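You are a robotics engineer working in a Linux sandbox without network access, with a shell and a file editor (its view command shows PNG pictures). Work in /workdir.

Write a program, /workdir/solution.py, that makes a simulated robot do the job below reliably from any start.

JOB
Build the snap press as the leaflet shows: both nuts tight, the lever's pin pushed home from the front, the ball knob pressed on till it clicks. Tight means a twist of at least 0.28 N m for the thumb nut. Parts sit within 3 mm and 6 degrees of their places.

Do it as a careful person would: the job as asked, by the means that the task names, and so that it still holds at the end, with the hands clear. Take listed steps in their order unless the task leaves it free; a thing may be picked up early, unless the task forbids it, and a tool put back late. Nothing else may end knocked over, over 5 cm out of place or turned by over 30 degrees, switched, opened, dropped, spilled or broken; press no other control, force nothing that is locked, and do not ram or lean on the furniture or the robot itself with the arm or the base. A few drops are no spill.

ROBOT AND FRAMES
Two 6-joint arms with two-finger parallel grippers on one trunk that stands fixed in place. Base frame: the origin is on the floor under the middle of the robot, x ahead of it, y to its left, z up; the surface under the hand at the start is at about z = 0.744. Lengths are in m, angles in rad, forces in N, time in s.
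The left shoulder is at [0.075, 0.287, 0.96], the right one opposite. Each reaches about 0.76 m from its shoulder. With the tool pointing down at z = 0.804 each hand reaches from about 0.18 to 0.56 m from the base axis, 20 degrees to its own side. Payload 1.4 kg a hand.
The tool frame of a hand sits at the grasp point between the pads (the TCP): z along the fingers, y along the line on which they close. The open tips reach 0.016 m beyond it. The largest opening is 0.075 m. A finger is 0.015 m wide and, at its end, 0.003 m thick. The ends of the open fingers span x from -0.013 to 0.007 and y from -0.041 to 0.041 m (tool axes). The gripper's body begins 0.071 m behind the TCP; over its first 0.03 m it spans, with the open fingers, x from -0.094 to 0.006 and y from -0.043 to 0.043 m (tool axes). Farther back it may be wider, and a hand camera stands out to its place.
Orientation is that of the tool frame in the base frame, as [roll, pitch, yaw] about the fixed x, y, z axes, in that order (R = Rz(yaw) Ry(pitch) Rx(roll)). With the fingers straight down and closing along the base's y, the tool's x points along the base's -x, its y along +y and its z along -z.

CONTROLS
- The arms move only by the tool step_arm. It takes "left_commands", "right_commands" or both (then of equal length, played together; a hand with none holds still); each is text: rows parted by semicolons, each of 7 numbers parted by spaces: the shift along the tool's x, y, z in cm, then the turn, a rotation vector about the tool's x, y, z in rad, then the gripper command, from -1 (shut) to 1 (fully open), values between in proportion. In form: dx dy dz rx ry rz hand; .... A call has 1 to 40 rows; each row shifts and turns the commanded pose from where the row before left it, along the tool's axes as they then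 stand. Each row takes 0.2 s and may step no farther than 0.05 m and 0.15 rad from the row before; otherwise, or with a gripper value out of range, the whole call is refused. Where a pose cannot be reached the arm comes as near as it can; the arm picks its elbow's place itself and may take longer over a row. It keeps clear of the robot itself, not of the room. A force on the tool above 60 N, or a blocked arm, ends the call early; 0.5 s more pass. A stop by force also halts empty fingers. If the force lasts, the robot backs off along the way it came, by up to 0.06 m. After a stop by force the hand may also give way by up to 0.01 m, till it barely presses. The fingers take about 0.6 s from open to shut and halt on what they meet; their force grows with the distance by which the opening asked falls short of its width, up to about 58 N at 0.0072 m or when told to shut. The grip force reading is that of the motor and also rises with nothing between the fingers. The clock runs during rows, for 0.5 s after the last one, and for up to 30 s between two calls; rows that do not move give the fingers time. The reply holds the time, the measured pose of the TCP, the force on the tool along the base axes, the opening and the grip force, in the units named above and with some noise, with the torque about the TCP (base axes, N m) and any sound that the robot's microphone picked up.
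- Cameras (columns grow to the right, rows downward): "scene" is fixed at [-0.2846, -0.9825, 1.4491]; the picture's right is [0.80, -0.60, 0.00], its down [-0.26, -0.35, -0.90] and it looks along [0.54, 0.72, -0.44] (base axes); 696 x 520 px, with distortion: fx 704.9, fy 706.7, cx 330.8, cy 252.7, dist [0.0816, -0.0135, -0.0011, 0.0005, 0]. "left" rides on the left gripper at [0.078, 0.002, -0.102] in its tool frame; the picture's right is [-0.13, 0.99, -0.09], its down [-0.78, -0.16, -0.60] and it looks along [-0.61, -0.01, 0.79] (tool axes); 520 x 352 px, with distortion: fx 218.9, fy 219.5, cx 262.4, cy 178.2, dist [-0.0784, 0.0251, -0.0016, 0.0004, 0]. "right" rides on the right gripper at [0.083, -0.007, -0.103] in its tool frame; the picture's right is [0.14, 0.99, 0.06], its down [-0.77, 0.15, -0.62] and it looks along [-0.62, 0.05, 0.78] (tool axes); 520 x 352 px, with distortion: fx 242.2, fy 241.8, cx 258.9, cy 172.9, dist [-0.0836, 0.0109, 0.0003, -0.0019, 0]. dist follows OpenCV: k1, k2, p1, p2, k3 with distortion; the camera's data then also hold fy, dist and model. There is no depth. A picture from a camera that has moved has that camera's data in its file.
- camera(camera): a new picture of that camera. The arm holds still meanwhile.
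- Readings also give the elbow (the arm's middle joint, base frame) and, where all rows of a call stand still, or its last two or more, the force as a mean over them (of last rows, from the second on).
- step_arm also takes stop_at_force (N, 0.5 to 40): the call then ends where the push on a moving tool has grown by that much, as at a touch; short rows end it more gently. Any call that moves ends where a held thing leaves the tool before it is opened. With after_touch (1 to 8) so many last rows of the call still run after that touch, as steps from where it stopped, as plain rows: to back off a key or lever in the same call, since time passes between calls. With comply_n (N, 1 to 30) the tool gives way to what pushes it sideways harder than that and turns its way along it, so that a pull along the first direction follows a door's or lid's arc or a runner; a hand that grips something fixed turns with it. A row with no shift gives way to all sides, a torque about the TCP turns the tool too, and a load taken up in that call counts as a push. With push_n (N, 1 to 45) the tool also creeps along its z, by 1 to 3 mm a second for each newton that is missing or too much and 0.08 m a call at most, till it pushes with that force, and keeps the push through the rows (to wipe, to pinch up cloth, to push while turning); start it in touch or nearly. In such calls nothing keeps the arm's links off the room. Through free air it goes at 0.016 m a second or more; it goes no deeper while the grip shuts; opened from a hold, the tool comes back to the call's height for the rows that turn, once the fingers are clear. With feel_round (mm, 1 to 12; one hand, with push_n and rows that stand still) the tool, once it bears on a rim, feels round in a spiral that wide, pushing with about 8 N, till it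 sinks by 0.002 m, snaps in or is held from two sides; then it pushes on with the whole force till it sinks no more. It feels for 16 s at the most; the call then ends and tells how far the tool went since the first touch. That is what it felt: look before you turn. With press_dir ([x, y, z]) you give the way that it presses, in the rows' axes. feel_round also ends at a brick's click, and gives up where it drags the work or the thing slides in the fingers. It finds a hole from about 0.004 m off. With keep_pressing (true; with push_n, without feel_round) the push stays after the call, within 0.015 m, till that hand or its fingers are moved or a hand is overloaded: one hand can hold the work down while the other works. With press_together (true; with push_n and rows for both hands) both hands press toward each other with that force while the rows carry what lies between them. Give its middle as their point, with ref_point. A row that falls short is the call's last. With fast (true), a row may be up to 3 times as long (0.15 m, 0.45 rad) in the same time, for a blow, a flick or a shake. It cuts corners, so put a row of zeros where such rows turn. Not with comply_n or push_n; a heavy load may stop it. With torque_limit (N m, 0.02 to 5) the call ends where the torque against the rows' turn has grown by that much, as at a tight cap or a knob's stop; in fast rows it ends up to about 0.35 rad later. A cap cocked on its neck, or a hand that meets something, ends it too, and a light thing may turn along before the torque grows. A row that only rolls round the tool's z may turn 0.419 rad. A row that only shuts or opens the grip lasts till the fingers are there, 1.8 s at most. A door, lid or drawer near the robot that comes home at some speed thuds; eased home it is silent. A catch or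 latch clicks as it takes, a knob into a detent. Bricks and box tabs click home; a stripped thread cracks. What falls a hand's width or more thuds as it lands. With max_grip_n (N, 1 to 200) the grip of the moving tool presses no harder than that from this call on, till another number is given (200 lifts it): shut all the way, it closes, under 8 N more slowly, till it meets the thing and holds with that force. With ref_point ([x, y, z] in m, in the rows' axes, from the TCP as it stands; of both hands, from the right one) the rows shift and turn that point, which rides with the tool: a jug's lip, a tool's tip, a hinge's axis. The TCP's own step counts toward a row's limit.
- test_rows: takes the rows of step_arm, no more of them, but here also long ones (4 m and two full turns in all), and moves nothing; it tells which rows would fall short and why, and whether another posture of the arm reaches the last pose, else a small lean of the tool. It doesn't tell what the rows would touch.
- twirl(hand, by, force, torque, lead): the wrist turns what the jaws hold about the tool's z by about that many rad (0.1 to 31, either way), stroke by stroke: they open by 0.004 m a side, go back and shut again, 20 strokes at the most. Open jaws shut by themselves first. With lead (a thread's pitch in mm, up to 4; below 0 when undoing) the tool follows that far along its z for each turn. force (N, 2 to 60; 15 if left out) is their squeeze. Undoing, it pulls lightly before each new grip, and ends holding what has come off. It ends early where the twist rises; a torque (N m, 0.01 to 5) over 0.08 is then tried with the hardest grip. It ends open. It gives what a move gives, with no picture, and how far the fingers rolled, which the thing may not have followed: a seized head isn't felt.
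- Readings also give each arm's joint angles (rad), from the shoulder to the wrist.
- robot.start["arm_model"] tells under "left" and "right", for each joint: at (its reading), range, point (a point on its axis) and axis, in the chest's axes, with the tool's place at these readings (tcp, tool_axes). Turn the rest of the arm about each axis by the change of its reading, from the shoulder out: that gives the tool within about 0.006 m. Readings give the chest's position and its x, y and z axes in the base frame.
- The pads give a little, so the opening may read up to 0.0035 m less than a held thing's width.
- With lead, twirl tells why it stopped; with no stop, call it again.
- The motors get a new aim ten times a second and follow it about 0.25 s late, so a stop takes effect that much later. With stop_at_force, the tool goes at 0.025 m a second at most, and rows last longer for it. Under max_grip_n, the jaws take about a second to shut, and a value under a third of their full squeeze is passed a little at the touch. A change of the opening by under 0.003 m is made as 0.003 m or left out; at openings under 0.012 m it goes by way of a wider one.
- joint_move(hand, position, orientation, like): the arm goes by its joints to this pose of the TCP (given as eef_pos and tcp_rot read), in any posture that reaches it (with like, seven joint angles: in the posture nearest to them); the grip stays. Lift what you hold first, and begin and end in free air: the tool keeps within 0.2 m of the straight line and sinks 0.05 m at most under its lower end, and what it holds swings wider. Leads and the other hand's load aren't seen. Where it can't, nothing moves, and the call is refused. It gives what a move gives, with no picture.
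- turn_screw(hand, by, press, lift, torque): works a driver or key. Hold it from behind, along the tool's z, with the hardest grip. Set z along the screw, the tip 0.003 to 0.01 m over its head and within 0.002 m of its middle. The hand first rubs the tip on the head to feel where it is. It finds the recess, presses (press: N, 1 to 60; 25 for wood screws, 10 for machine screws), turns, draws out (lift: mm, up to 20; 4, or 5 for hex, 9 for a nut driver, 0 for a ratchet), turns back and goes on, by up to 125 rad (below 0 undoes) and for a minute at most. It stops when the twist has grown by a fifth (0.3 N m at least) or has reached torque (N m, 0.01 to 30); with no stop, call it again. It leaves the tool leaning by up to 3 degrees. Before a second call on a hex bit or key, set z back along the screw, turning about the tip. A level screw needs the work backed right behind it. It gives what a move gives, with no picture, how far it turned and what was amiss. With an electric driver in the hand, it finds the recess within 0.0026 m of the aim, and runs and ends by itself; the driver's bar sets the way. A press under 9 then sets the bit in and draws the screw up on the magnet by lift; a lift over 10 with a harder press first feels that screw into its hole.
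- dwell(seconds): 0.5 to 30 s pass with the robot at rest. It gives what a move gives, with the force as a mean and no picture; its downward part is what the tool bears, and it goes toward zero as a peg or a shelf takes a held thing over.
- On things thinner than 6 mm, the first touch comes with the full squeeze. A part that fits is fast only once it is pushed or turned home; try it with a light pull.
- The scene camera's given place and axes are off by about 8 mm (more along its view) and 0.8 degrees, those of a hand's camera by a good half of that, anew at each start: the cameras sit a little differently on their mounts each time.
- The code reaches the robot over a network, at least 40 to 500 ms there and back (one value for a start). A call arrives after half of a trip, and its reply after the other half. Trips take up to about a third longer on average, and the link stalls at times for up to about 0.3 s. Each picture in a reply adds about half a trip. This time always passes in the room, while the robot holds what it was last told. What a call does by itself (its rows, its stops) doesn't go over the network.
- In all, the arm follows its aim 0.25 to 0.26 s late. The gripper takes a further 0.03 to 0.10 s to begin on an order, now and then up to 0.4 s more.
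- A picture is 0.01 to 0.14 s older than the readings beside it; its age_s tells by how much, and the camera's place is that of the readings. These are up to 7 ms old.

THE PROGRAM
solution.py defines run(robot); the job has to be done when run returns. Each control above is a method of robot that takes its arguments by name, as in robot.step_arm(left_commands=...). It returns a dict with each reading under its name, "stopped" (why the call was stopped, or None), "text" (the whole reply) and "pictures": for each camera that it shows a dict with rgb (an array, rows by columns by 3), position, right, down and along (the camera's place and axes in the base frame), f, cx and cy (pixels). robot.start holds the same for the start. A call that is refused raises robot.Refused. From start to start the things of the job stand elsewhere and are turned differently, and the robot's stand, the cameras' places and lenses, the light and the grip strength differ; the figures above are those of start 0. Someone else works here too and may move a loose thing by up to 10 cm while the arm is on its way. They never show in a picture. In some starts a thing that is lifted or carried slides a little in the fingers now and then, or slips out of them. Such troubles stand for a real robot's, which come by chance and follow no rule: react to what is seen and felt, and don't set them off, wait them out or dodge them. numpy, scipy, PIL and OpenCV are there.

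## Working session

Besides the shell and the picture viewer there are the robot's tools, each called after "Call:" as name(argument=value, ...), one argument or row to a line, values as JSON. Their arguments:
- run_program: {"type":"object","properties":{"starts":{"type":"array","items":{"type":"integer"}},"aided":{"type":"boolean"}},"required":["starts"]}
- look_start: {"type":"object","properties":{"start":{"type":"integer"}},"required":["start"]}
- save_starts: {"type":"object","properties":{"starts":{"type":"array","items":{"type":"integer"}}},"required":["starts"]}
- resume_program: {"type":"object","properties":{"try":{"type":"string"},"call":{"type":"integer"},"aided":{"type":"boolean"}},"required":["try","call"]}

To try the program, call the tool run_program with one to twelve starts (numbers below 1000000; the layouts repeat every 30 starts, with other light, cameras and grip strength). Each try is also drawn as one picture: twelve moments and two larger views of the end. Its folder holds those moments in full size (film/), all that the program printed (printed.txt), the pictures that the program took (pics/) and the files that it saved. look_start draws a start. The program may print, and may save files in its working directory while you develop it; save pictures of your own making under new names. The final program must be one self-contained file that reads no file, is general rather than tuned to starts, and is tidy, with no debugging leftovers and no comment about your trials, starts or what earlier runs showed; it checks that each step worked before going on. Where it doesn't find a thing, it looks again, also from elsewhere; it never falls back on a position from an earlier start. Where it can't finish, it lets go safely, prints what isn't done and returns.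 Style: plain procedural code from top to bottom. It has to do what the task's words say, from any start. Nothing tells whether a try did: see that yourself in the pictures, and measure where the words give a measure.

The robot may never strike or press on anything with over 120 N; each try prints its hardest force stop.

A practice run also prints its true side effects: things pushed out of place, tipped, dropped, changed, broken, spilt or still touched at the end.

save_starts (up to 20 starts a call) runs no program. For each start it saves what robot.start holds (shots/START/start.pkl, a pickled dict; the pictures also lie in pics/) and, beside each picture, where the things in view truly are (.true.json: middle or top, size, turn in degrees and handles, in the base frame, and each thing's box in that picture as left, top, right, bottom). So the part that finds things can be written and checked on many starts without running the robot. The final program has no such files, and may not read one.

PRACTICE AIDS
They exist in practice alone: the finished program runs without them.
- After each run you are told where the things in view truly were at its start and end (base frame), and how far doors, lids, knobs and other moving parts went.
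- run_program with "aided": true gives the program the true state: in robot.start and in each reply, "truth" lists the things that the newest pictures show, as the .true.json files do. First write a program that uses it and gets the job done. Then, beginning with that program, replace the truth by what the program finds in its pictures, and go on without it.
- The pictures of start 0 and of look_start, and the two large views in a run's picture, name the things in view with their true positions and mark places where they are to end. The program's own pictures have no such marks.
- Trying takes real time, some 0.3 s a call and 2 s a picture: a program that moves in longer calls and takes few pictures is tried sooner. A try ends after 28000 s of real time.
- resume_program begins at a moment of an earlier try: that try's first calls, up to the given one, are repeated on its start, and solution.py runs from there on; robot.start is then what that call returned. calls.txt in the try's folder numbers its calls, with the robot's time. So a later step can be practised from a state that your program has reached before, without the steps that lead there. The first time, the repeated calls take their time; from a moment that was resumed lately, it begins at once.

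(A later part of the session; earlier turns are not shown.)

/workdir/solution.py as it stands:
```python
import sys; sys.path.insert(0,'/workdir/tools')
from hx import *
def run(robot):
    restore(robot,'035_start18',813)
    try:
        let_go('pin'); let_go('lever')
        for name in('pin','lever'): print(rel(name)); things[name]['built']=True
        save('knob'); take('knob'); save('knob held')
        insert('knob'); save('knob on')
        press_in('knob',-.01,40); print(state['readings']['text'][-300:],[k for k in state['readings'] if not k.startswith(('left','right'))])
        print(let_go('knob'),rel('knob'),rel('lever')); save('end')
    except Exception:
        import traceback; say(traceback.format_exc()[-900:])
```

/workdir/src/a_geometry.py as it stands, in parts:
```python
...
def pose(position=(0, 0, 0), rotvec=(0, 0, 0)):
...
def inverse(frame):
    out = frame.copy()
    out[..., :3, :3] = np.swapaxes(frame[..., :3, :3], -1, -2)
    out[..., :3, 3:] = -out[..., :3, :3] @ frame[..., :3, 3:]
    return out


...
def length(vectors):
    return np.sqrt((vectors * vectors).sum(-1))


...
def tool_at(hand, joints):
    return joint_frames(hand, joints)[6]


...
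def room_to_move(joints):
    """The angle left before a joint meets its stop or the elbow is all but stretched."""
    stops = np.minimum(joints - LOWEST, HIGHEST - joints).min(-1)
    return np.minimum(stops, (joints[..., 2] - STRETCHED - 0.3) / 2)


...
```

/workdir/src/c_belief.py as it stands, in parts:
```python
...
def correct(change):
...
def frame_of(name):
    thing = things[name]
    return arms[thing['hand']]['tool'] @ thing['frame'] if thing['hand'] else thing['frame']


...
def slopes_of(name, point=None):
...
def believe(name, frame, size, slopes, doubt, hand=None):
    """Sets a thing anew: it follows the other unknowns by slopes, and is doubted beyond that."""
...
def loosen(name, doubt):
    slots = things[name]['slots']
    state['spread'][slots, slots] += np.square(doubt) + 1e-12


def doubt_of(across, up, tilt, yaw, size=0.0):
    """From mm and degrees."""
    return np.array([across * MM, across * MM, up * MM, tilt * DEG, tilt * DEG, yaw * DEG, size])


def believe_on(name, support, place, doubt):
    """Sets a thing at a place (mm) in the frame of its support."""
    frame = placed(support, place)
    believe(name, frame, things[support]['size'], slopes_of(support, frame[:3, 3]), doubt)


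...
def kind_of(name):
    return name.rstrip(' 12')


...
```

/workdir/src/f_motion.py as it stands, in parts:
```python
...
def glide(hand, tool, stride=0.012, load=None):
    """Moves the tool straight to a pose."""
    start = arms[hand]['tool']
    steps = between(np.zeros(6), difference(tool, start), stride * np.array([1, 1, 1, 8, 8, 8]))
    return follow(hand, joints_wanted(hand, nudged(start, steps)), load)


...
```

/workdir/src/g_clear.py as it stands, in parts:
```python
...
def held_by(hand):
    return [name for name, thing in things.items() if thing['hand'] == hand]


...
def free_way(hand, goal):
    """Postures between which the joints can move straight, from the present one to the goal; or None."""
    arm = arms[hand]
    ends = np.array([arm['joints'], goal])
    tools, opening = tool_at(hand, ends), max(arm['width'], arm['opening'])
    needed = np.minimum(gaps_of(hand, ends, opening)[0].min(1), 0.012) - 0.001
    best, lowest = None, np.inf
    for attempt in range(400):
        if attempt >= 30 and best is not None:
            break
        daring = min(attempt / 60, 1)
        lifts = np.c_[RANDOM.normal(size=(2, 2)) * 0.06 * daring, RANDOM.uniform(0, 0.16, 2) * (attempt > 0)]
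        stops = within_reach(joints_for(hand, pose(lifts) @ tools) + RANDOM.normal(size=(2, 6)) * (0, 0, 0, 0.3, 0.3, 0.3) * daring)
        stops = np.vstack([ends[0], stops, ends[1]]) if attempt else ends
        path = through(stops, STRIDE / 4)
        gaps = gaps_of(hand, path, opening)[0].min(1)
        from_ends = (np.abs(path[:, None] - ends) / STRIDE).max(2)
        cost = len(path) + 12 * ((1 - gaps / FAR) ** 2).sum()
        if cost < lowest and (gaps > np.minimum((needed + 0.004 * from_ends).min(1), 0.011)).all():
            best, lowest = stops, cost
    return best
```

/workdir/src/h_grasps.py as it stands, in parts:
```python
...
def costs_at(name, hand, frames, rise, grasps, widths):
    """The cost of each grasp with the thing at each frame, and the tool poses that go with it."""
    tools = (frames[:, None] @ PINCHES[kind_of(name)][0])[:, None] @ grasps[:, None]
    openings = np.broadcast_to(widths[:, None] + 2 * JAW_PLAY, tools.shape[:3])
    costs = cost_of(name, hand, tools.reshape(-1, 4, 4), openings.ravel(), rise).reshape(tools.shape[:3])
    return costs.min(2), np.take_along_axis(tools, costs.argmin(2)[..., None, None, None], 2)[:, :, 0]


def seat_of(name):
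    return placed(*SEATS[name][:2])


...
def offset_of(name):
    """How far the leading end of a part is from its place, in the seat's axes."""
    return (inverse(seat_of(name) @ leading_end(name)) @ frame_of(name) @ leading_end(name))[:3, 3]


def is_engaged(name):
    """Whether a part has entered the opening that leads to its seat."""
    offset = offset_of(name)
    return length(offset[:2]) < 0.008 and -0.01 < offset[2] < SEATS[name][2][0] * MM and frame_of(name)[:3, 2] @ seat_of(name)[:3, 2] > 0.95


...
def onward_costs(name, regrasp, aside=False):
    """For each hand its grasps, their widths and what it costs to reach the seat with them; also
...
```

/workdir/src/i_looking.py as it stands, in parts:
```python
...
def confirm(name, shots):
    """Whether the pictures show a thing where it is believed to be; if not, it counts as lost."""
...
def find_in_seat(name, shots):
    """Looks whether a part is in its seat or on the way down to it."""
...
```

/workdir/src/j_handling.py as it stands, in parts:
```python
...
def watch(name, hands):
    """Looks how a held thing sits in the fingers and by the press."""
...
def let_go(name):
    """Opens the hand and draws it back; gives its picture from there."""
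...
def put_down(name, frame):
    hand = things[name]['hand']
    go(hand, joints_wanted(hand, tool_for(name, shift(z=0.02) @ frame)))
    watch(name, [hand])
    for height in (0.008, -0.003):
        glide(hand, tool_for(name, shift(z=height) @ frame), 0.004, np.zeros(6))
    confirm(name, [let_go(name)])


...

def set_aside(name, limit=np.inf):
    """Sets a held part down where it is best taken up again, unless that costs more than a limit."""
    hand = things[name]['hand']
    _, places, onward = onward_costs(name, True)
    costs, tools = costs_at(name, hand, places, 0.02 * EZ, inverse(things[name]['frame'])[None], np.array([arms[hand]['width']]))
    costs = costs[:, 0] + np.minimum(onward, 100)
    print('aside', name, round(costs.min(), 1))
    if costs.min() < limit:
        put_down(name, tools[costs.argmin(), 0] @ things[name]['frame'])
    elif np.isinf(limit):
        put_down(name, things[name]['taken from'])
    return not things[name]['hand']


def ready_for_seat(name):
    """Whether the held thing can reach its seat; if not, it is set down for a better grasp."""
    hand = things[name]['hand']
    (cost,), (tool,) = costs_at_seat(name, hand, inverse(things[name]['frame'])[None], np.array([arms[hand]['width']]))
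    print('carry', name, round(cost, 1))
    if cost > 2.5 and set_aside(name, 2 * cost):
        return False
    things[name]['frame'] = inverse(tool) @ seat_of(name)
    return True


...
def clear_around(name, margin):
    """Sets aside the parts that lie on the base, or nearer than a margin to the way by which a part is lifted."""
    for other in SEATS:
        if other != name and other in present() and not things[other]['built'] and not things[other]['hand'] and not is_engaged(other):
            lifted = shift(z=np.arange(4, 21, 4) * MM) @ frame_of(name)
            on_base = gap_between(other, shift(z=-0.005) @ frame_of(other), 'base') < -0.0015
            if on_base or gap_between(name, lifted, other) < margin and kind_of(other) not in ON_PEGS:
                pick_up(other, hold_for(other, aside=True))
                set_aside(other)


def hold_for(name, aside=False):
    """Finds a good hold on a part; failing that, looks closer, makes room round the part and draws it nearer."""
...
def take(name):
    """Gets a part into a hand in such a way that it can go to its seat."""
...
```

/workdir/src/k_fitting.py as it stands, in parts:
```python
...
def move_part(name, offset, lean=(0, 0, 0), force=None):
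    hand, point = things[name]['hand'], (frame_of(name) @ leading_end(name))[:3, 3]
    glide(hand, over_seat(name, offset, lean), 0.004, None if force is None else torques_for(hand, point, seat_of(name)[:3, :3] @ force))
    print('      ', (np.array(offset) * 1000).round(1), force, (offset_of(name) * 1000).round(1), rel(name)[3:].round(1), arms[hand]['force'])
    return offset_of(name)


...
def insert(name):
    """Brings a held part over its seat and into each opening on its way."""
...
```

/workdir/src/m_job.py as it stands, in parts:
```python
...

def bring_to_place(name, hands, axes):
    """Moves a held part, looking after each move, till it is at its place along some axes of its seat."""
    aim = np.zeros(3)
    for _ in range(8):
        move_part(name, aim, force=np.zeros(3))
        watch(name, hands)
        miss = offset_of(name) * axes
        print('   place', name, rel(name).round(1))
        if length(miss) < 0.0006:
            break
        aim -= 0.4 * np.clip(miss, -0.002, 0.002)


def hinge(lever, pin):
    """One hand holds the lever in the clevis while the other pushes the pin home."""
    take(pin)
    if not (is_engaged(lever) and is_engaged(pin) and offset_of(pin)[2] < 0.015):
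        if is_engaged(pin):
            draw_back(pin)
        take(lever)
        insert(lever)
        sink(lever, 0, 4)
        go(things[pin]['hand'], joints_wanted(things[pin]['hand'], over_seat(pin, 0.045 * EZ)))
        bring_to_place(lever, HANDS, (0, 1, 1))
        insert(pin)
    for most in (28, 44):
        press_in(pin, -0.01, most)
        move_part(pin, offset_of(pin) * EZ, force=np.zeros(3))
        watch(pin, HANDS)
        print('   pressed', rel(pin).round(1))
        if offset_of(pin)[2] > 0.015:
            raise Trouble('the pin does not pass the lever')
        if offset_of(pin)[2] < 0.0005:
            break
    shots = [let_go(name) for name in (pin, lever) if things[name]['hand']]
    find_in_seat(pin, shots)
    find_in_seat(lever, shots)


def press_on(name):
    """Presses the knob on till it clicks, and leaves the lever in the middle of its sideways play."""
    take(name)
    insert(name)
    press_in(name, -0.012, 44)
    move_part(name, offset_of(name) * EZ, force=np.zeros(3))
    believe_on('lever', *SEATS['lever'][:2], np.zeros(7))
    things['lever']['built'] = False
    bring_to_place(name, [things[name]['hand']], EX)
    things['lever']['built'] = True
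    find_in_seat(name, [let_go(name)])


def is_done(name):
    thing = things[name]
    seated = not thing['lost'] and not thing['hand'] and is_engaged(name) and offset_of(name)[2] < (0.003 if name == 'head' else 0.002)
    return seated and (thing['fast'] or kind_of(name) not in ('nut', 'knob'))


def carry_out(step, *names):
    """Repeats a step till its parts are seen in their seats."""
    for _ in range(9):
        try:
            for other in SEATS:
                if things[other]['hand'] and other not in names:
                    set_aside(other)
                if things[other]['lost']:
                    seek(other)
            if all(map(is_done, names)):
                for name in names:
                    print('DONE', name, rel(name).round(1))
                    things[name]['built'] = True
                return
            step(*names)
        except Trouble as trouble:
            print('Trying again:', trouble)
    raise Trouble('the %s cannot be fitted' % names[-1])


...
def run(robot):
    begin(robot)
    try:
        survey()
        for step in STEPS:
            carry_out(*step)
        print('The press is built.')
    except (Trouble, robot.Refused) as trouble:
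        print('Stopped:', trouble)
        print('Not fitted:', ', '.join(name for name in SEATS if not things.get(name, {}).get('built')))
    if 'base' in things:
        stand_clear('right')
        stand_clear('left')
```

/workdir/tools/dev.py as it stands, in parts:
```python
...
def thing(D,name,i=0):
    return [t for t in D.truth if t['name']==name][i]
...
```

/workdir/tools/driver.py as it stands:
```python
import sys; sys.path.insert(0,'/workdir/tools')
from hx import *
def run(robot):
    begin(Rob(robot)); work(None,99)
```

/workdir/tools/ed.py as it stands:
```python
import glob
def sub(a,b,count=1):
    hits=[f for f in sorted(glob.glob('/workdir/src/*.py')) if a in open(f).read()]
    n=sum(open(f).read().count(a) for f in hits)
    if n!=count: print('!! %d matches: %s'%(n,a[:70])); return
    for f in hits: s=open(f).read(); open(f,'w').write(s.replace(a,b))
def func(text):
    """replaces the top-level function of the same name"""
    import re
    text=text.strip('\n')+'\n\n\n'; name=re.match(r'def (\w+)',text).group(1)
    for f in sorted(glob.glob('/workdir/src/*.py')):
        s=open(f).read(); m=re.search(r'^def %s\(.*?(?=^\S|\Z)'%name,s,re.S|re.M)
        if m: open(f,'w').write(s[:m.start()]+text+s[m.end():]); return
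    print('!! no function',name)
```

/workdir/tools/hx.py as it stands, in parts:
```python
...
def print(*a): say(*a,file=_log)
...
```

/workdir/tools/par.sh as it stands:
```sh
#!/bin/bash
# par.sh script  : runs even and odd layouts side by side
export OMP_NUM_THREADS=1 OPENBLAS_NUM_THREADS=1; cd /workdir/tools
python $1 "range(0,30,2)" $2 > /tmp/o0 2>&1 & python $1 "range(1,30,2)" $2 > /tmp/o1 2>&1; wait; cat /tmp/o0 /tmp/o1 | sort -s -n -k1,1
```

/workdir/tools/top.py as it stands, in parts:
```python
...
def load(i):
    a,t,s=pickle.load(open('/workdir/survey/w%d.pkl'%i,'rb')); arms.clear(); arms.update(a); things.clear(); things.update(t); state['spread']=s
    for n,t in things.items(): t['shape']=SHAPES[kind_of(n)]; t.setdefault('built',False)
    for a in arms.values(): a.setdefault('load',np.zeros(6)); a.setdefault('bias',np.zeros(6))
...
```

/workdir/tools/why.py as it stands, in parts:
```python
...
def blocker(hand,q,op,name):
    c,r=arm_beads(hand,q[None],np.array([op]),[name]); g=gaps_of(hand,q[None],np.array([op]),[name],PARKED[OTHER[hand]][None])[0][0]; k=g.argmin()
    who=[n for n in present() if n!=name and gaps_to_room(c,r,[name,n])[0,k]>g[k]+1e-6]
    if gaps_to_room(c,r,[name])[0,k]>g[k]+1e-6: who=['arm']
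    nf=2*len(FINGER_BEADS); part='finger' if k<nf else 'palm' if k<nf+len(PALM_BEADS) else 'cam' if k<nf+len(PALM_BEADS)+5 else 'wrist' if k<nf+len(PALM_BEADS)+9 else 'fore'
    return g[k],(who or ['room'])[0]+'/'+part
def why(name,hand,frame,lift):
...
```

```bash
cd /workdir/tools; python - <<'E'
from ed import *
func('''
def press_on(name):
    """Presses the knob on till it clicks, and leaves the lever in the middle of its sideways play."""
    take(name)
    hand = things[name]['hand']
    insert(name)
    press_in(name, -0.012, 44)
    move_part(name, offset_of(name) * EZ, force=np.zeros(3))
    for _ in range(5):
        loosen('lever', doubt_of(0, 0, 1.5, 1.5))
        watch(name, [hand])
        if abs(knob_swing()) < 0.001:
            break
        glide(hand, pose(-knob_swing() * seat_of('lever')[:3, 0]) @ arms[hand]['tool'], 0.004, np.zeros(6))
    loosen('lever', doubt_of(0, 0, 1.5, 1.5))
    find_in_seat(name, [let_go(name)])
''')
sub("def press_on(",'''def knob_swing():
    return (inverse(seat_of('lever')) @ frame_of('knob'))[0, 3]


def press_on(''')
sub("""    return seated and (thing['fast'] or kind_of(name) not in ('nut', 'knob'))""","""    return seated and (thing['fast'] or kind_of(name) not in ('nut', 'knob')) and (name != 'knob' or abs(knob_swing()) < 0.0025)""")
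sub("""                    things[name]['built'] = True
""","""                    believe_on(name, *SEATS[name][:2], doubt_of(0.3, 0.3, 2, 2) if name == 'lever' else doubt_of(0.3, 0.3, 0.3, 0.3))
                    things[name]['built'] = True
""")
func('''
def bring_to_place(name, hands, axes):
    pass
''')
sub('''def bring_to_place(name, hands, axes):
    pass
''','''def line_up(lever):
    """Moves the lever, looking after each move, till its hole is in line with those of the clevis."""
    aim = np.zeros(3)
    for _ in range(8):
        move_part(lever, aim, force=np.zeros(3))
        watch(lever, HANDS)
        miss = offset_of(lever) * (0, 1, 1)
        print('   place', rel(lever).round(1))
        if length(miss) < 0.0006:
            break
        aim -= 0.4 * np.clip(miss, -0.002, 0.002)
''')
sub("bring_to_place(lever, HANDS, (0, 1, 1))","line_up(lever)")
E
cat > p2.py <<'E'
"""kinematic dry run of the whole job on the surveyed worlds"""
import lib
from top import *
out=[]
def put(h,q):
    arms[h]['joints']=q; arms[h]['read']=tool_at(h,q); correct(np.zeros(len(state['spread'])))
def follow(h,path,load=None):
    if room_to_move(path).min()<-0.03: out.append('REACH%.2f@%s'%(room_to_move(path).min(),sys._getframe(2).f_code.co_name))
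    put(h,path[-1]); arms[h]['torque']=np.ones(3)
    if 'knob' in held_by(h) and offset_of('knob')[2]<0 and is_engaged('knob'): things['knob']['fast']=True
    return True
def set_jaws(h,o): arms[h]['opening']=o; arms[h]['width']=o or W[0]
W=[0]; _grip=lib.grip; _pick=lib.pick_up
def grip(n,hold): W[0]=hold['width']-.00085; _grip(n,hold); W[0]=.027
def pick_up(n,H):
    if H['cost']>2.5 or n=='head': out.append('%s%s%.0f'%(n[:2],H['hand'][0].upper(),H['cost']))
    _pick(n,H)
def seek(n): things[n]['lost']=False
def fis(n,s): believe_on(n,*SEATS[n][:2],doubt_of(0,0,0,0)); return True
def pr(*a):
    if a[0] in('aside','draw'): out.append('%s%.0f'%(a[0][:2]+'>',a[2]))
    if a[0].startswith(('Try','Stop','The')) and a[0]!='The press is built.': out.append('['+str(a[-1])+']')
lib.__dict__.update(follow=follow,set_jaws=set_jaws,grip=grip,pick_up=pick_up,seek=seek,find_in_seat=fis,confirm=lambda n,s:True,look=lambda h,n=None:dict(seen={}),print=pr,rel=lambda n:np.zeros(6),
  press_in=lambda n,l,m:(move_part(n,max(l,-.0005)*EZ),True)[1],watch=lambda n,h:0)
for i in eval(sys.argv[1]):
    load(i); t0=time.time(); out.clear()
    for t in things.values(): t['fast']=False
    for h in HANDS: put(h,PARKED[h]); arms[h].update(opening=OPEN,force=0)
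    try:
        for step in STEPS: carry_out(*step)
    except Trouble as e: out.append('FAIL '+str(e))
    o=[x for k,x in enumerate(out) if x not in out[:k] or len(x)<6]
    print(i,'%.0fs'%(time.time()-t0),' '.join(o)[:260],flush=True)
E
./par.sh p2.py
```

```text
0 4s diL6 as>4 [the die table does not go in] FAIL the die table cannot be fitted
1 7s heL3 as>2 diL5 as>5 diL3 [the lower die does not go in] FAIL the lower die cannot be fitted
2 16s diL5 as>4 diL4 loR5 feR6 as>6 feL4 heL1 [the nut 2 does not go in] FAIL the nut 2 cannot be fitted
3 4s heL3 as>2 [the lower die does not go in] FAIL the lower die cannot be fitted
4 58s dr>-2 diL7 as>inf dr>5 dr>inf diLinf [no grasp reaches the die table] dr>6 dr>1 dr>1 dr>2 as>2 dr>3 dr>3 guL6 as>3 FAIL the die table cannot be fitted
5 52s diL6 as>inf dr>-2 dr>-2 dr>-3 as>2 diLinf [no grasp reaches the die table] dr>-3 dr>-2 guL3 as>3 dr>-2 dr>-3 dr>-2 dr>0 dr>inf FAIL the die table cannot be fitted
6 7s heL3 as>2 diL5 as>4 [the lower die does not go in] FAIL the lower die cannot be fitted
7 11s heL3 [the left arm finds no free way] heL3 as>3 diL6 as>5 diL3 as>5 diL3 [the die table does not go in] FAIL the die table cannot be fitted
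8 8s heL3 as>3 diL7 as>5 diR3 [the spring 1 does not go in] FAIL the spring 1 cannot be fitted
9 9s diL5 as>5 feR5 as>3 heL1 [the nut 1 does not go in] FAIL the nut 1 cannot be fitted
10 13s diL8 as>8 diR3 feR5 heL3 as>3 heL1
11 2s diL3 [the lower die does not go in] FAIL the lower die cannot be fitted
12 21s heL6 as>6 dr>-3 diL4 feR3 heL3 as>4 heL1 [the nut 1 does not go in] FAIL the nut 1 cannot be fitted
13 16s heL3 as>2 diL5 as>4 diL3 feR7 as>3 heL0 [the left arm finds no free way] heL0
14 20s diL4 dr>-2 dr>2 feR3 heL1 [the nut 2 does not go in] FAIL the nut 2 cannot be fitted
15 15s heL3 as>2 diL6 as>6 diL4 feR3 as>3 heL0 [the nut 1 does not go in] FAIL the nut 1 cannot be fitted
16 4s diL5 as>5 diL3 [the die table does not go in] FAIL the die table cannot be fitted
17 12s dr>-2 dr>-1 diL5 as>4 as>3 heL1 [the head does not go in] FAIL the head cannot be fitted
18 67s diL7 as>inf dr>-0 dr>-1 dr>inf diLinf [no grasp reaches the die table] heL3 as>3 FAIL the die table cannot be fitted
19 9s heL3 [the left arm finds no free way] heL3 heL3 as>2 diL3 [the die table does not go in] FAIL the die table cannot be fitted
20 12s diL5 as>4 diL3 feR3 as>3 heL1 [the nut 1 does not go in] FAIL the nut 1 cannot be fitted
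21 2s diL3 [the die table does not go in] FAIL the die table cannot be fitted
22 8s heL3 as>2 diL8 as>6 diL4 [the die table does not go in] FAIL the die table cannot be fitted
23 22s heL3 as>3 dr>-2 [the left arm finds no free way] dr>-2 dr>-2 diL5 as>4 heR1
24 96s heL3 as>3 diL6 as>4 diL4 as>4 diL4 as>4 diL4 as>4 diL4 as>4 [the die table does not come to hand] diL4 as>4 diL4 as>4 diL4 as>4 diL4 as>4 diL4 as>4 diL4 as>4 diL5 as>4 diL4 as>4 diL4 as>4 diL4 as>4 diL4 as>4 diL4 as>4 diL4 as>4 diL4 as>4 diL4 as>4 diL4 as>4 di
25 11s dr>0 dr>-0 dr>0 diL6 as>4 [the die table does not go in] FAIL the die table cannot be fitted
26 9s diL6 as>5 diL3 feR4 as>4 [the ram does not go in] FAIL the ram cannot be fitted
27 4s heL3 as>2 [the die table does not go in] FAIL the die table cannot be fitted
28 5s heL3 as>3 diL6 [the die table does not go in] FAIL the die table cannot be fitted
29 19s heL3 [the left arm finds no free way] heL3 heL3 as>2 diL6 as>5 as>5 as>5 diL3 [the die table does not go in] FAIL the die table cannot be fitted
```

```bash
cd /workdir/tools; python - <<'E'
s=open('p2.py').read()
s=s.replace("""    arms[h]['joints']=q; arms[h]['read']=tool_at(h,q); correct(np.zeros(len(state['spread'])))""","""    arms[h]['errors'][:]=0; arms[h]['joints']=q; arms[h]['read']=tool_at(h,q); correct(np.zeros(len(state['spread'])))""")
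open('p2.py','w').write(s)
E
./par.sh p2.py
```

```text
Still running in the background as job /tmp/bash_jobs.1000/cf980ce00831 (pid 6960).
```

```bash
cat /tmp/o0 /tmp/o1 | sort -s -n -k1,1 | cut -c1-200; kill -- -$(cat /tmp/bash_jobs.1000/cf980ce00831/pid)
```

```text
0 97s diL6 as>4 diL5 as>4 diL5 as>4 diL5 as>4 diL5 as>4 [the die table does not come to hand] diL5 as>4 diL5 as>4 diL5 as>4 diL5 as>4 diL5 as>4 diL5 as>4 diL5 as>4 diL5 as>4 diL5 as>4 diL5 as>4 diL5 a
1 97s heL3 as>2 diL5 as>5 diL5 as>4 diL5 as>4 diL5 as>4 diL5 as>4 [the die table does not come to hand] diL5 as>4 diL5 as>4 diL5 as>4 diL5 as>4 diL5 as>4 diL5 as>4 diL5 as>4 diL5 as>4 diL5 as>4 diL5 a
2 85s diL5 as>4 diL5 as>4 diL5 as>4 diL5 as>4 diL5 as>4 [the die table does not come to hand] diL5 as>4 diL5 as>4 diL5 as>4 diL5 as>4 diL5 as>4 diL5 as>4 diL5 as>4 diL5 as>4 diL5 as>4 diL5 as>4 diL5 a
3 51s heL3 as>2 heL1 leL3 as>3 leLinf [no grasp reaches the lever] FAIL the pin cannot be fitted
4 104s dr>-2 diL6 as>5 diL6 as>5 diL6 as>5 diL6 as>5 diL6 as>5 [the die table does not come to hand] diL6 as>5 diL6 as>5 diL6 as>5 diL6 as>5 diL6 as>5 diL6 as>5 diL6 as>5 diL6 as>5 diL6 as>5 diL6 as>5
5 95s diL6 as>4 diL5 as>4 diL5 as>4 diL5 as>4 diL5 as>4 [the die table does not come to hand] diL5 as>4 diL5 as>4 diL5 as>4 diL5 as>4 diL5 as>4 diL5 as>4 diL5 as>4 diL5 as>4 diL5 as>4 diL5 as>4 diL5 a
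6 94s heL3 as>2 diL5 as>4 diL4 as>4 diL4 as>4 diL4 as>4 diL4 as>4 [the die table does not come to hand] diL4 as>4 diL4 as>4 diL4 as>4 diL4 as>4 diL4 as>4 diL4 as>4 diL4 as>4 diL4 as>4 diL4 as>4 diL4 a
7 106s heL3 as>3 diL6 as>5 diR5 as>4 diR5 as>4 diR5 as>4 diR5 as>4 [the die table does not come to hand] diR5 as>4 diR5 as>4 diR5 as>4 diR5 as>4 diR5 as>4 diR5 as>4 diR5 as>4 diR5 as>4 diR5 as>4 diR5 
8 97s heL3 as>3 diL7 as>5 diR5 as>4 diR5 as>4 diR5 as>4 diR5 as>4 [the die table does not come to hand] diR5 as>4 diR5 as>4 diR5 as>4 diR5 as>4 diR5 as>4 diR5 as>4 diR5 as>4 diR5 as>4 diR5 as>4 diR5 a
9 95s diL5 as>4 diL5 as>4 diL5 as>4 diL5 as>4 diL5 as>4 [the die table does not come to hand] diL5 as>4 diL5 as>4 diL5 as>4 diL5 as>4 diL5 as>4 diL5 as>4 diL5 as>4 diL5 as>4 diL5 as>4 diL5 as>4 diL5 a
10 95s diL8 as>6 diL6 as>6 diL6 as>6 diL6 as>6 diL6 as>6 [the die table does not come to hand] diL6 as>6 diL6 as>6 diL6 as>6 diL6 as>6 diL6 as>6 diL6 as>6 diL6 as>6 diL6 as>6 diL6 as>6 diL6 as>6 diL6 
11 8s diL3 heL1 piR3
13 87s heL3 as>2 diL5 as>4 diL5 as>4 diL5 as>4 diL5 as>4 diL5 as>4 [the die table does not come to hand] diL5 as>4 diL5 as>4 diL5 as>4 diL5 as>4 diL5 as>4 diL5 as>4 diL5 as>4 diL5 as>4 diL5 as>4 diL5 
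```

```bash
cd /workdir/tools; python - <<'E'
from ed import *
sub("    confirm(name, [let_go(name)])","""    shot = let_go(name)
    believe(name, frame, things[name]['size'], slopes_of('base', frame[:3, 3]), doubt_of(3, 0.5, 1, 3))
    confirm(name, [shot])""")
func('''
def set_aside(name, limit=np.inf):
    """Sets a held part down where it is best taken up again, unless that costs more than a limit."""
    hand, choices = things[name]['hand'], [(1000, things[name]['taken from'])]
    for enough in (4, 5, 7, 10, 30):
        _, places, onward = onward_costs(name, True)
        costs, tools = costs_at(name, hand, places, 0.02 * EZ, inverse(things[name]['frame'])[None], np.array([arms[hand]['width']]))
        choices += zip(costs[:, 0] + np.minimum(onward, 100), tools[:, 0] @ things[name]['frame'])
        cost, frame = min(choices, key=lambda choice: choice[0])
        if cost < enough:
            break
    print('aside', name, round(cost, 1))
    if cost < limit:
        put_down(name, frame)
    return cost < limit
''')
sub("def ready_for_seat(name):","def ready_for_seat(name, good):")
sub("if cost > 2.5 and set_aside","if cost > good and set_aside")
sub("""    for _ in range(5):
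        if not things[name]['hand']:
            pick_up(name, hold_for(name))
        if is_engaged(name) or ready_for_seat(name):""","""    for good in (2.5, 4, 7, 12, 30):
        if not things[name]['hand']:
            pick_up(name, hold_for(name))
        if is_engaged(name) or ready_for_seat(name, good):""")
E
sed -i 's/python \$1/timeout 500 python $1/g' par.sh; ./par.sh p2.py | cut -c1-180
```

```text
0 26s diL6 as>4 heL6 as>5 heL3 as>3 heL0
1 28s heL3 as>2 diL5 as>5 dr>0 dr>-1 feR4 as>3 heL0 [the left arm finds no free way] heL0 heL0 heL0 heL0 heL0
2 15s diL5 as>4 loR4 feR5 as>5 feL3 heL1
3 22s heL3 as>2 heL0 [the left arm finds no free way] heL0 heL0 heL0 heL0 heL0 heL0 leL3 as>3
4 21s dr>-2 diL6 as>5 diR3 heL3 as>3 heR1 [the left arm finds no free way] heR1
5 13s diL6 as>4 feR3 heL1
6 13s heL3 as>2 diL5 as>4 heL0
7 15s heL3 as>3 diL6 as>5 diL3 feR4 heL1
8 13s heL3 as>3 diL7 as>5 diR3 heR0
9 13s diL5 as>4 feR4 as>3 heL1
10 16s diL8 as>6 diR3 feR5 heL3 as>3 heR1
11 8s diL3 heL1 piR3
12 26s heL6 as>6 dr>-2 diL7 feR3 heL3 as>3 heL1
13 17s heL3 as>2 diL5 as>4 feR7 as>3 heL0
14 14s diL4 dr>-1 dr>2 feR3 heL0
15 17s heL3 as>2 diL6 as>6 diL3 feR3 as>3 heL0
16 11s diL5 as>5 diL3 heL1
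17 13s dr>-2 dr>-1 diL5 heL1
18 21s diL7 as>5 feR4 as>3 heL3 as>2 heR0 [the right arm finds no free way] heR0
19 14s heL3 as>2 diL3 feR3 heR0 [the right arm finds no free way] heR0
20 13s diL5 as>4 feR3 heL1 knL3 as>3
21 94s diL3 leLinf [no grasp reaches the lever] FAIL the head cannot be fitted
22 17s heL3 as>2 diL8 as>6 diL3 feR3 heR0
23 14s heL3 as>3 dr>-2 diL6 as>5 diL3 heR1
24 16s heL3 as>3 diL6 as>4 feR4 as>3 heL1
25 86s dr>-1 diL6 as>4 feR3 as>3 heL1 leLinf [no grasp reaches the lever] FAIL the pin cannot be fitted
26 12s diL6 as>5 diL3 feR4 as>4 heL1
27 14s heL3 as>2 heL0 [the left arm finds no free way] heL0 heL0
28 14s heL3 as>3 diL5 as>5 heL1 leL4 as>4
29 29s heL3 [the left arm finds no free way] heL3 as>2 diL6 as>5 diL3 feR3 heL0 heL0 heL0 heL0 heL0 heL0 heL0 heL0 heL0 FAIL the head cannot be fitted
```

```bash
cd /workdir/tools; cat > /tmp/a.py <<'E'
import sys; sys.argv=['','[]']
from p2 import *
import why
_fw=lib.free_way; N=[0]
def fw(h,g):
    r=_fw(h,g)
    if r is None:
        op=max(arms[h]['width'],arms[h]['opening'])
        print(sys._getframe(2).f_code.co_name,h,[(q.round(1),tool_at(h,q)[:3,3].round(2),*[x if type(x)==str else round(float(x)*1000) for x in why.blocker(h,q,op,'')]) for q in(arms[h]['joints'],g)]); N[0]+=1; raise KeyError
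    return r
lib.free_way=fw
for i in (1,3,29,27,18,19,4):
    load(i)
    for t in things.values(): t['fast']=False
    for h in HANDS: put(h,PARKED[h]); arms[h].update(opening=OPEN,force=0)
    try:
        for step in STEPS[:8]: carry_out(*step)
    except KeyError: pass
E
python - < /tmp/a.py
```

```text
approach left [(array([ 0. ,  0.5,  0.2,  0.8,  0. , -0.1]), array([0.42, 0.31, 0.84]), 39, 'head/finger'), (array([ 0. ,  0.6,  0.2,  0.6,  0. , -0.1]), array([0.43, 0.31, 0.79]), 7, 'head/finger')]
approach left [(array([-0.9,  0.5,  0.1,  1. , -0. ,  1.1]), array([0.32, 0.03, 0.86]), 37, 'head/finger'), (array([-0.9,  0.6,  0.2,  0.8, -0. ,  1.1]), array([0.32, 0.03, 0.8 ]), 7, 'head/finger')]
approach left [(array([ 0.6,  0.9, -0.5,  1.2, -0.1,  1.2]), array([0.43, 0.56, 0.85]), 14, 'room/cam'), (array([ 0.5,  0.9, -0.4,  1. , -0.1,  1.2]), array([0.43, 0.55, 0.8 ]), 7, 'head/finger')]
approach right [(array([ 1.1,  0.7, -0.2,  0.9, -0. ,  0. ]), array([0.26, 0.07, 0.85]), 31, 'arm/wrist'), (array([ 1.1,  0.8, -0.1,  0.8, -0. ,  0. ]), array([0.26, 0.08, 0.8 ]), 7, 'head/finger')]
approach left [(array([-0.3,  0.6, -0. ,  1. ,  0.1, -1.7]), array([0.45, 0.16, 0.85]), 38, 'head/finger'), (array([-0.3,  0.7,  0.1,  0.8,  0.1, -1.7]), array([0.45, 0.17, 0.8 ]), 7, 'head/finger')]
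```

```bash
cd /workdir/tools; python - <<'E'
from ed import *
sub("        if attempt >= 30 and best is not None:\n","        if attempt >= 30 and lowest < 1000:\n")
sub("""        cost = len(path) + 12 * ((1 - gaps / FAR) ** 2).sum()
        if cost < lowest and (gaps > np.minimum((needed + 0.004 * from_ends).min(1), 0.011)).all():
""","""        lack = (np.minimum((needed + 0.004 * from_ends).min(1), 0.011) - gaps).max()
        cost = len(path) + 12 * ((1 - gaps / FAR) ** 2).sum() + (lack > 0) * 1000 * (1 + lack / MM)
        if cost < lowest and lack < 0.005:
""")
sub("""                pick_up(other, hold_for(other, aside=True))
                set_aside(other)
""","""                hold = hold_for(other, aside=True)
                if hold['cost'] < 30:
                    pick_up(other, hold)
                    set_aside(other)
""")
E
cp driver.py ../solution.py
```

```text
(no output)
```

Call:
run_program(
  starts=[31,33,34,38,41,44],
)

```text
start 31: the program ran to its end; ended at 2523 s after 1235 calls; force stops 0; side effects: none; picture: runs/037_start31/film.png
truly, at the start (base frame, m): die table middle [0.696, 0.461, 0.74], turned 12.0 degrees; edge fence middle [0.77, -0.101, 0.747], turned 31.0 degrees; lower die middle [0.593, -0.131, 0.768], turned 127.0 degrees; return spring middle [0.47, -0.046, 0.782], turned -81.0 degrees; return spring middle [0.486, -0.157, 0.782], turned -81.0 degrees; guide bar middle [0.33, 0.428, 0.758], turned -80.0 degrees; ram middle [0.574, -0.245, 0.787], turned 176.0 degrees; press head middle [0.398, 0.187, 0.772], turned -50.0 degrees; press lever middle [0.443, 0.444, 0.761], turned 126.0 degrees; pivot pin middle [0.583, -0.188, 0.763], turned -139.0 degrees; thumb nut middle [0.478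, -0.102, 0.764], turned 85.0 degrees; thumb nut middle [0.495, -0.212, 0.764], turned -119.0 degrees; ball knob middle [0.396, -0.119, 0.749], turned -78.0 degrees; cone spring middle [0.475, -0.435, 0.765], turned -102.0 degrees; tension disc middle [0.487, -0.381, 0.759], turned -102.0 degrees; tension nut middle [0.533, -0.448, 0.763], turned -102.0 degrees
truly, at the end (base frame, m): die table middle [0.504, 0.14, 0.758], turned -84.0 degrees; edge fence middle [0.543, 0.144, 0.765], turned -84.0 degrees; lower die middle [0.504, 0.14, 0.764], turned 163.0 degrees; return spring middle [0.511, 0.07, 0.776], turned -74.0 degrees; return spring middle [0.498, 0.21, 0.776], turned -43.0 degrees; guide bar middle [0.505, 0.14, 0.807], turned 96.0 degrees; ram middle [0.504, 0.14, 0.831], turned -141.0 degrees; press head middle [0.504, 0.139, 0.866], turned -84.0 degrees; press lever middle [0.499, 0.19, 0.882], turned 95.0 degrees; pivot pin middle [0.501, 0.115, 0.885], turned 95.0 degrees; thumb nut middle [0.497, 0.21, 0.858], turned -155.0 degrees; thumb nut middle [0.511, 0.07, 0.858], turned -2.0 degrees; ball knob middle [0.492, 0.268, 0.879], turned 2.0 degrees; tension disc middle [0.487, -0.381, 0.759], turned -102.0 degrees; cone spring middle [0.475, -0.435, 0.765], turned -102.0 degrees; parts board middle [0.437, 0.427, 0.743], turned -80.0 degrees
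BUILT
2317

start 33: the program ran to its end; ended at 1347 s after 867 calls; force stops 0; side effects: none; picture: runs/037_start33/film.png
truly, at the start (base frame, m): die table middle [0.322, 0.197, 0.757], turned -96.0 degrees; edge fence middle [0.345, -0.054, 0.763], turned -124.0 degrees; lower die middle [0.51, -0.117, 0.784], turned -6.0 degrees; return spring middle [0.428, -0.086, 0.798], turned -86.0 degrees; return spring middle [0.435, -0.196, 0.798], turned -86.0 degrees; guide bar middle [0.288, 0.389, 0.774], turned -76.0 degrees; ram middle [0.534, -0.228, 0.803], turned -112.0 degrees; press head middle [0.392, 0.152, 0.796], turned -75.0 degrees; press lever middle [0.369, 0.434, 0.776], turned -76.0 degrees; pivot pin middle [0.522, -0.172, 0.779], turned -71.0 degrees; thumb nut middle [0.431, -0.141, 0.78], turned 23.0 degrees; thumb nut middle [0.438, -0.251, 0.78], turned -114.0 degrees; ball knob middle [0.367, -0.126, 0.765], turned -81.0 degrees; parts board middle [0.37, 0.409, 0.759], turned -76.0 degrees; peg board middle [0.433, -0.168, 0.764], turned -86.0 degrees; pin rack middle [0.522, -0.172, 0.767], turned -78.0 degrees
truly, at the end (base frame, m): die table middle [0.441, 0.102, 0.774], turned -84.0 degrees; edge fence middle [0.479, 0.107, 0.781], turned 96.0 degrees; lower die middle [0.441, 0.102, 0.78], turned -17.0 degrees; return spring middle [0.448, 0.035, 0.792], turned -124.0 degrees; return spring middle [0.434, 0.171, 0.792], turned -57.0 degrees; guide bar middle [0.441, 0.102, 0.822], turned 96.0 degrees; ram middle [0.441, 0.103, 0.846], turned -75.0 degrees; press head middle [0.441, 0.103, 0.88], turned -84.0 degrees; press lever middle [0.436, 0.152, 0.896], turned 106.0 degrees; pivot pin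 middle [0.438, 0.079, 0.899], turned -84.0 degrees; thumb nut middle [0.434, 0.171, 0.872], turned 85.0 degrees; thumb nut middle [0.448, 0.034, 0.872], turned -3.0 degrees; ball knob middle [0.428, 0.229, 0.893], turned 3.0 degrees; tension disc middle [0.422, -0.383, 0.775], turned -82.0 degrees; cone spring middle [0.429, -0.436, 0.78], turned -82.0 degrees; felt washer middle [0.479, -0.375, 0.774], turned -82.0 degrees
BUILT
1387

start 34: the program ran to its end; ended at 2336 s after 1438 calls; force stops 0; side effects: the hand isn't clear of press knob; picture: runs/037_start34/film.png
truly, at the start (base frame, m): die table middle [0.772, 0.32, 0.738], turned 53.0 degrees; edge fence middle [0.624, -0.344, 0.744], turned 57.0 degrees; lower die middle [0.554, -0.257, 0.765], turned -144.0 degrees; return spring middle [0.45, -0.207, 0.778], turned -99.0 degrees; return spring middle [0.432, -0.314, 0.778], turned -99.0 degrees; guide bar middle [0.429, 0.3, 0.755], turned -91.0 degrees; ram middle [0.545, -0.369, 0.783], turned 31.0 degrees; press head middle [0.466, 0.158, 0.77], turned 82.0 degrees; press lever middle [0.517, 0.281, 0.758], turned 136.0 degrees; pivot pin middle [0.55, -0.313, 0.759], turned -89.0 degrees; thumb nut middle [0.441, -0.261, 0.76], turned 59.0 degrees; thumb nut middle [0.424, -0.367, 0.76], turned 101.0 degrees; ball knob middle [0.371, -0.185, 0.746], turned -110.0 degrees; peg board middle [0.437, -0.287, 0.745], turned -99.0 degrees; pin rack middle [0.55, -0.313, 0.748], turned -94.0 degrees; tension disc middle [0.43, -0.508, 0.758], turned -119.0 degrees
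truly, at the end (base frame, m): die table middle [0.518, -0.037, 0.755], turned 85.0 degrees; edge fence middle [0.556, -0.041, 0.761], turned 86.0 degrees; lower die middle [0.518, -0.038, 0.761], turned -151.0 degrees; return spring middle [0.513, -0.105, 0.772], turned -124.0 degrees; return spring middle [0.524, 0.03, 0.772], turned -51.0 degrees; guide bar middle [0.518, -0.038, 0.802], turned 85.0 degrees; ram middle [0.518, -0.039, 0.825], turned 72.0 degrees; press head middle [0.519, -0.039, 0.859], turned -95.0 degrees; press lever middle [0.523, 0.01, 0.874], turned 86.0 degrees; pivot pin middle [0.512, -0.061, 0.877], turned 86.0 degrees; thumb nut middle [0.524, 0.029, 0.851], turned -163.0 degrees; thumb nut middle [0.513, -0.105, 0.851], turned -66.0 degrees; ball knob middle [0.529, 0.087, 0.871], turned -5.0 degrees; parts board middle [0.518, 0.262, 0.74], turned -102.0 degrees; leaflet middle [0.729, -0.055, 0.873], turned -95.0 degrees; peg board middle [0.436, -0.288, 0.745], turned -99.0 degrees
the knob cannot be fitted
2450

start 38: the program ran to its end; ended at 1673 s after 864 calls; force stops 0; side effects: none; picture: runs/037_start38/film.png
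truly, at the start (base frame, m): die table middle [0.638, 0.301, 0.752], turned -10.0 degrees; edge fence middle [0.593, -0.4, 0.758], turned -149.0 degrees; lower die middle [0.502, -0.235, 0.78], turned -93.0 degrees; return spring middle [0.422, -0.182, 0.794], turned -105.0 degrees; return spring middle [0.394, -0.289, 0.794], turned -105.0 degrees; guide bar middle [0.341, 0.297, 0.769], turned 89.0 degrees; ram middle [0.513, -0.35, 0.798], turned -127.0 degrees; press head middle [0.635, 0.298, 0.788], turned -108.0 degrees; press lever middle [0.433, 0.298, 0.772], turned 110.0 degrees; pivot pin middle [0.508, -0.292, 0.774], turned -154.0 degrees; thumb nut middle [0.408, -0.236, 0.775], turned 44.0 degrees; thumb nut middle [0.379, -0.343, 0.775], turned -123.0 degrees; ball knob middle [0.308, -0.218, 0.76], turned -87.0 degrees; peg board middle [0.401, -0.263, 0.759], turned -105.0 degrees; parts board middle [0.425, 0.28, 0.754], turned -91.0 degrees; pin rack middle [0.508, -0.292, 0.763], turned -85.0 degrees
truly, at the end (base frame, m): die table middle [0.455, -0.022, 0.77], turned -91.0 degrees; edge fence middle [0.494, -0.021, 0.776], turned -91.0 degrees; lower die middle [0.455, -0.021, 0.776], turned -108.0 degrees; return spring middle [0.454, -0.09, 0.788], turned -133.0 degrees; return spring middle [0.456, 0.048, 0.788], turned -49.0 degrees; guide bar middle [0.455, -0.021, 0.818], turned -91.0 degrees; ram middle [0.455, -0.021, 0.842], turned -103.0 degrees; press head middle [0.455, -0.021, 0.877], turned -91.0 degrees; press lever middle [0.456, 0.029, 0.893], turned 85.0 degrees; pivot pin middle [0.449, -0.045, 0.895], turned 89.0 degrees; thumb nut middle [0.456, 0.048, 0.868], turned 162.0 degrees; thumb nut middle [0.454,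 -0.09, 0.868], turned 18.0 degrees; ball knob middle [0.457, 0.106, 0.889], turned -4.0 degrees; peg board middle [0.401, -0.262, 0.759], turned -105.0 degrees; parts board middle [0.425, 0.28, 0.754], turned -91.0 degrees; tension disc middle [0.394, -0.499, 0.77], turned -120.0 degrees
BUILT
1521

start 41: the program ran to its end; ended at 1646 s after 861 calls; force stops 0; side effects: none; picture: runs/037_start41/film.png
truly, at the start (base frame, m): die table middle [0.464, 0.17, 0.737], turned 179.0 degrees; edge fence middle [0.453, -0.435, 0.743], turned -156.0 degrees; lower die middle [0.497, -0.199, 0.764], turned 19.0 degrees; return spring middle [0.425, -0.199, 0.778], turned -99.0 degrees; return spring middle [0.406, -0.307, 0.778], turned -99.0 degrees; guide bar middle [0.341, 0.349, 0.753], turned -67.0 degrees; ram middle [0.487, -0.313, 0.783], turned 38.0 degrees; press head middle [0.61, 0.387, 0.759], turned -20.0 degrees; press lever middle [0.424, 0.334, 0.755], turned -102.0 degrees; pivot pin middle [0.492, -0.256, 0.759], turned -151.0 degrees; thumb nut middle [0.416, -0.253, 0.76], turned -68.0 degrees; thumb nut middle [0.397, -0.362, 0.76], turned 171.0 degrees; ball knob middle [0.342, -0.113, 0.745], turned -126.0 degrees; peg board middle [0.411, -0.28, 0.744], turned -99.0 degrees; pin rack middle [0.492, -0.256, 0.748], turned -95.0 degrees; tension disc middle [0.397, -0.521, 0.756], turned -94.0 degrees
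truly, at the end (base frame, m): die table middle [0.462, 0.008, 0.755], turned 91.0 degrees; edge fence middle [0.5, 0.009, 0.761], turned -89.0 degrees; lower die middle [0.463, 0.009, 0.761], turned 8.0 degrees; return spring middle [0.464, -0.06, 0.772], turned -76.0 degrees; return spring middle [0.462, 0.077, 0.772], turned -57.0 degrees; guide bar middle [0.463, 0.008, 0.803], turned -89.0 degrees; ram middle [0.463, 0.009, 0.826], turned 65.0 degrees; press head middle [0.463, 0.009, 0.861], turned -90.0 degrees; press lever middle [0.463, 0.059, 0.876], turned 88.0 degrees; pivot pin middle [0.457, -0.014, 0.879], turned 89.0 degrees; thumb nut middle [0.462, 0.077, 0.852], turned -89.0 degrees; thumb nut middle [0.463, -0.06, 0.852], turned -145.0 degrees; ball knob middle [0.463, 0.136, 0.873], turned 0.0 degrees; peg board middle [0.411, -0.28, 0.744], turned -99.0 degrees; parts board middle [0.423, 0.311, 0.739], turned -102.0 degrees; tension disc middle [0.397, -0.521, 0.756], turned -94.0 degrees
BUILT
1522

start 44: the program ran to its end; ended at 547 s after 296 calls; force stops 0; side effects: none; picture: runs/037_start44/film.png
truly, at the start (base frame, m): die table middle [0.602, 0.356, 0.747], turned 54.0 degrees; edge fence middle [0.581, -0.231, 0.753], turned 169.0 degrees; lower die middle [0.446, -0.085, 0.774], turned -128.0 degrees; return spring middle [0.356, -0.09, 0.787], turned -88.0 degrees; return spring middle [0.359, -0.198, 0.787], turned -88.0 degrees; guide bar middle [0.299, 0.4, 0.765], turned 72.0 degrees; ram middle [0.441, -0.197, 0.792], turned 59.0 degrees; press head middle [0.483, 0.446, 0.784], turned 136.0 degrees; press lever middle [0.379, 0.397, 0.766], turned -95.0 degrees; pivot pin middle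 [0.443, -0.141, 0.768], turned 176.0 degrees; thumb nut middle [0.357, -0.144, 0.769], turned 91.0 degrees; thumb nut middle [0.36, -0.252, 0.769], turned 56.0 degrees; ball knob middle [0.274, -0.124, 0.755], turned 147.0 degrees; peg board middle [0.358, -0.171, 0.754], turned -88.0 degrees; pin rack middle [0.443, -0.141, 0.757], turned -93.0 degrees; tension disc middle [0.369, -0.378, 0.765], turned -109.0 degrees
truly, at the end (base frame, m): die table middle [0.398, 0.082, 0.764], turned 89.0 degrees; edge fence middle [0.393, -0.293, 0.748], turned 59.0 degrees; lower die middle [0.398, 0.083, 0.77], turned 164.0 degrees; return spring middle [0.356, -0.09, 0.787], turned -88.0 degrees; return spring middle [0.359, -0.198, 0.787], turned -88.0 degrees; guide bar middle [0.299, 0.4, 0.765], turned 72.0 degrees; ram middle [0.44, -0.196, 0.792], turned 58.0 degrees; press head middle [0.483, 0.446, 0.784], turned 136.0 degrees; press lever middle [0.379, 0.397, 0.766], turned -95.0 degrees; pivot pin middle [0.443, -0.14, 0.768], turned 176.0 degrees; thumb nut middle [0.357, -0.144, 0.769], turned 91.0 degrees; thumb nut middle [0.36, -0.252, 0.769], turned 56.0 degrees; ball knob middle [0.274, -0.124, 0.755], turned 147.0 degrees; felt washer middle [0.423, -0.397, 0.765], turned -109.0 degrees; tension disc middle [0.369, -0.378, 0.765], turned -109.0 degrees; tension nut middle [0.406, -0.448, 0.769], turned -109.0 degrees
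the fence cannot be fitted
511
```

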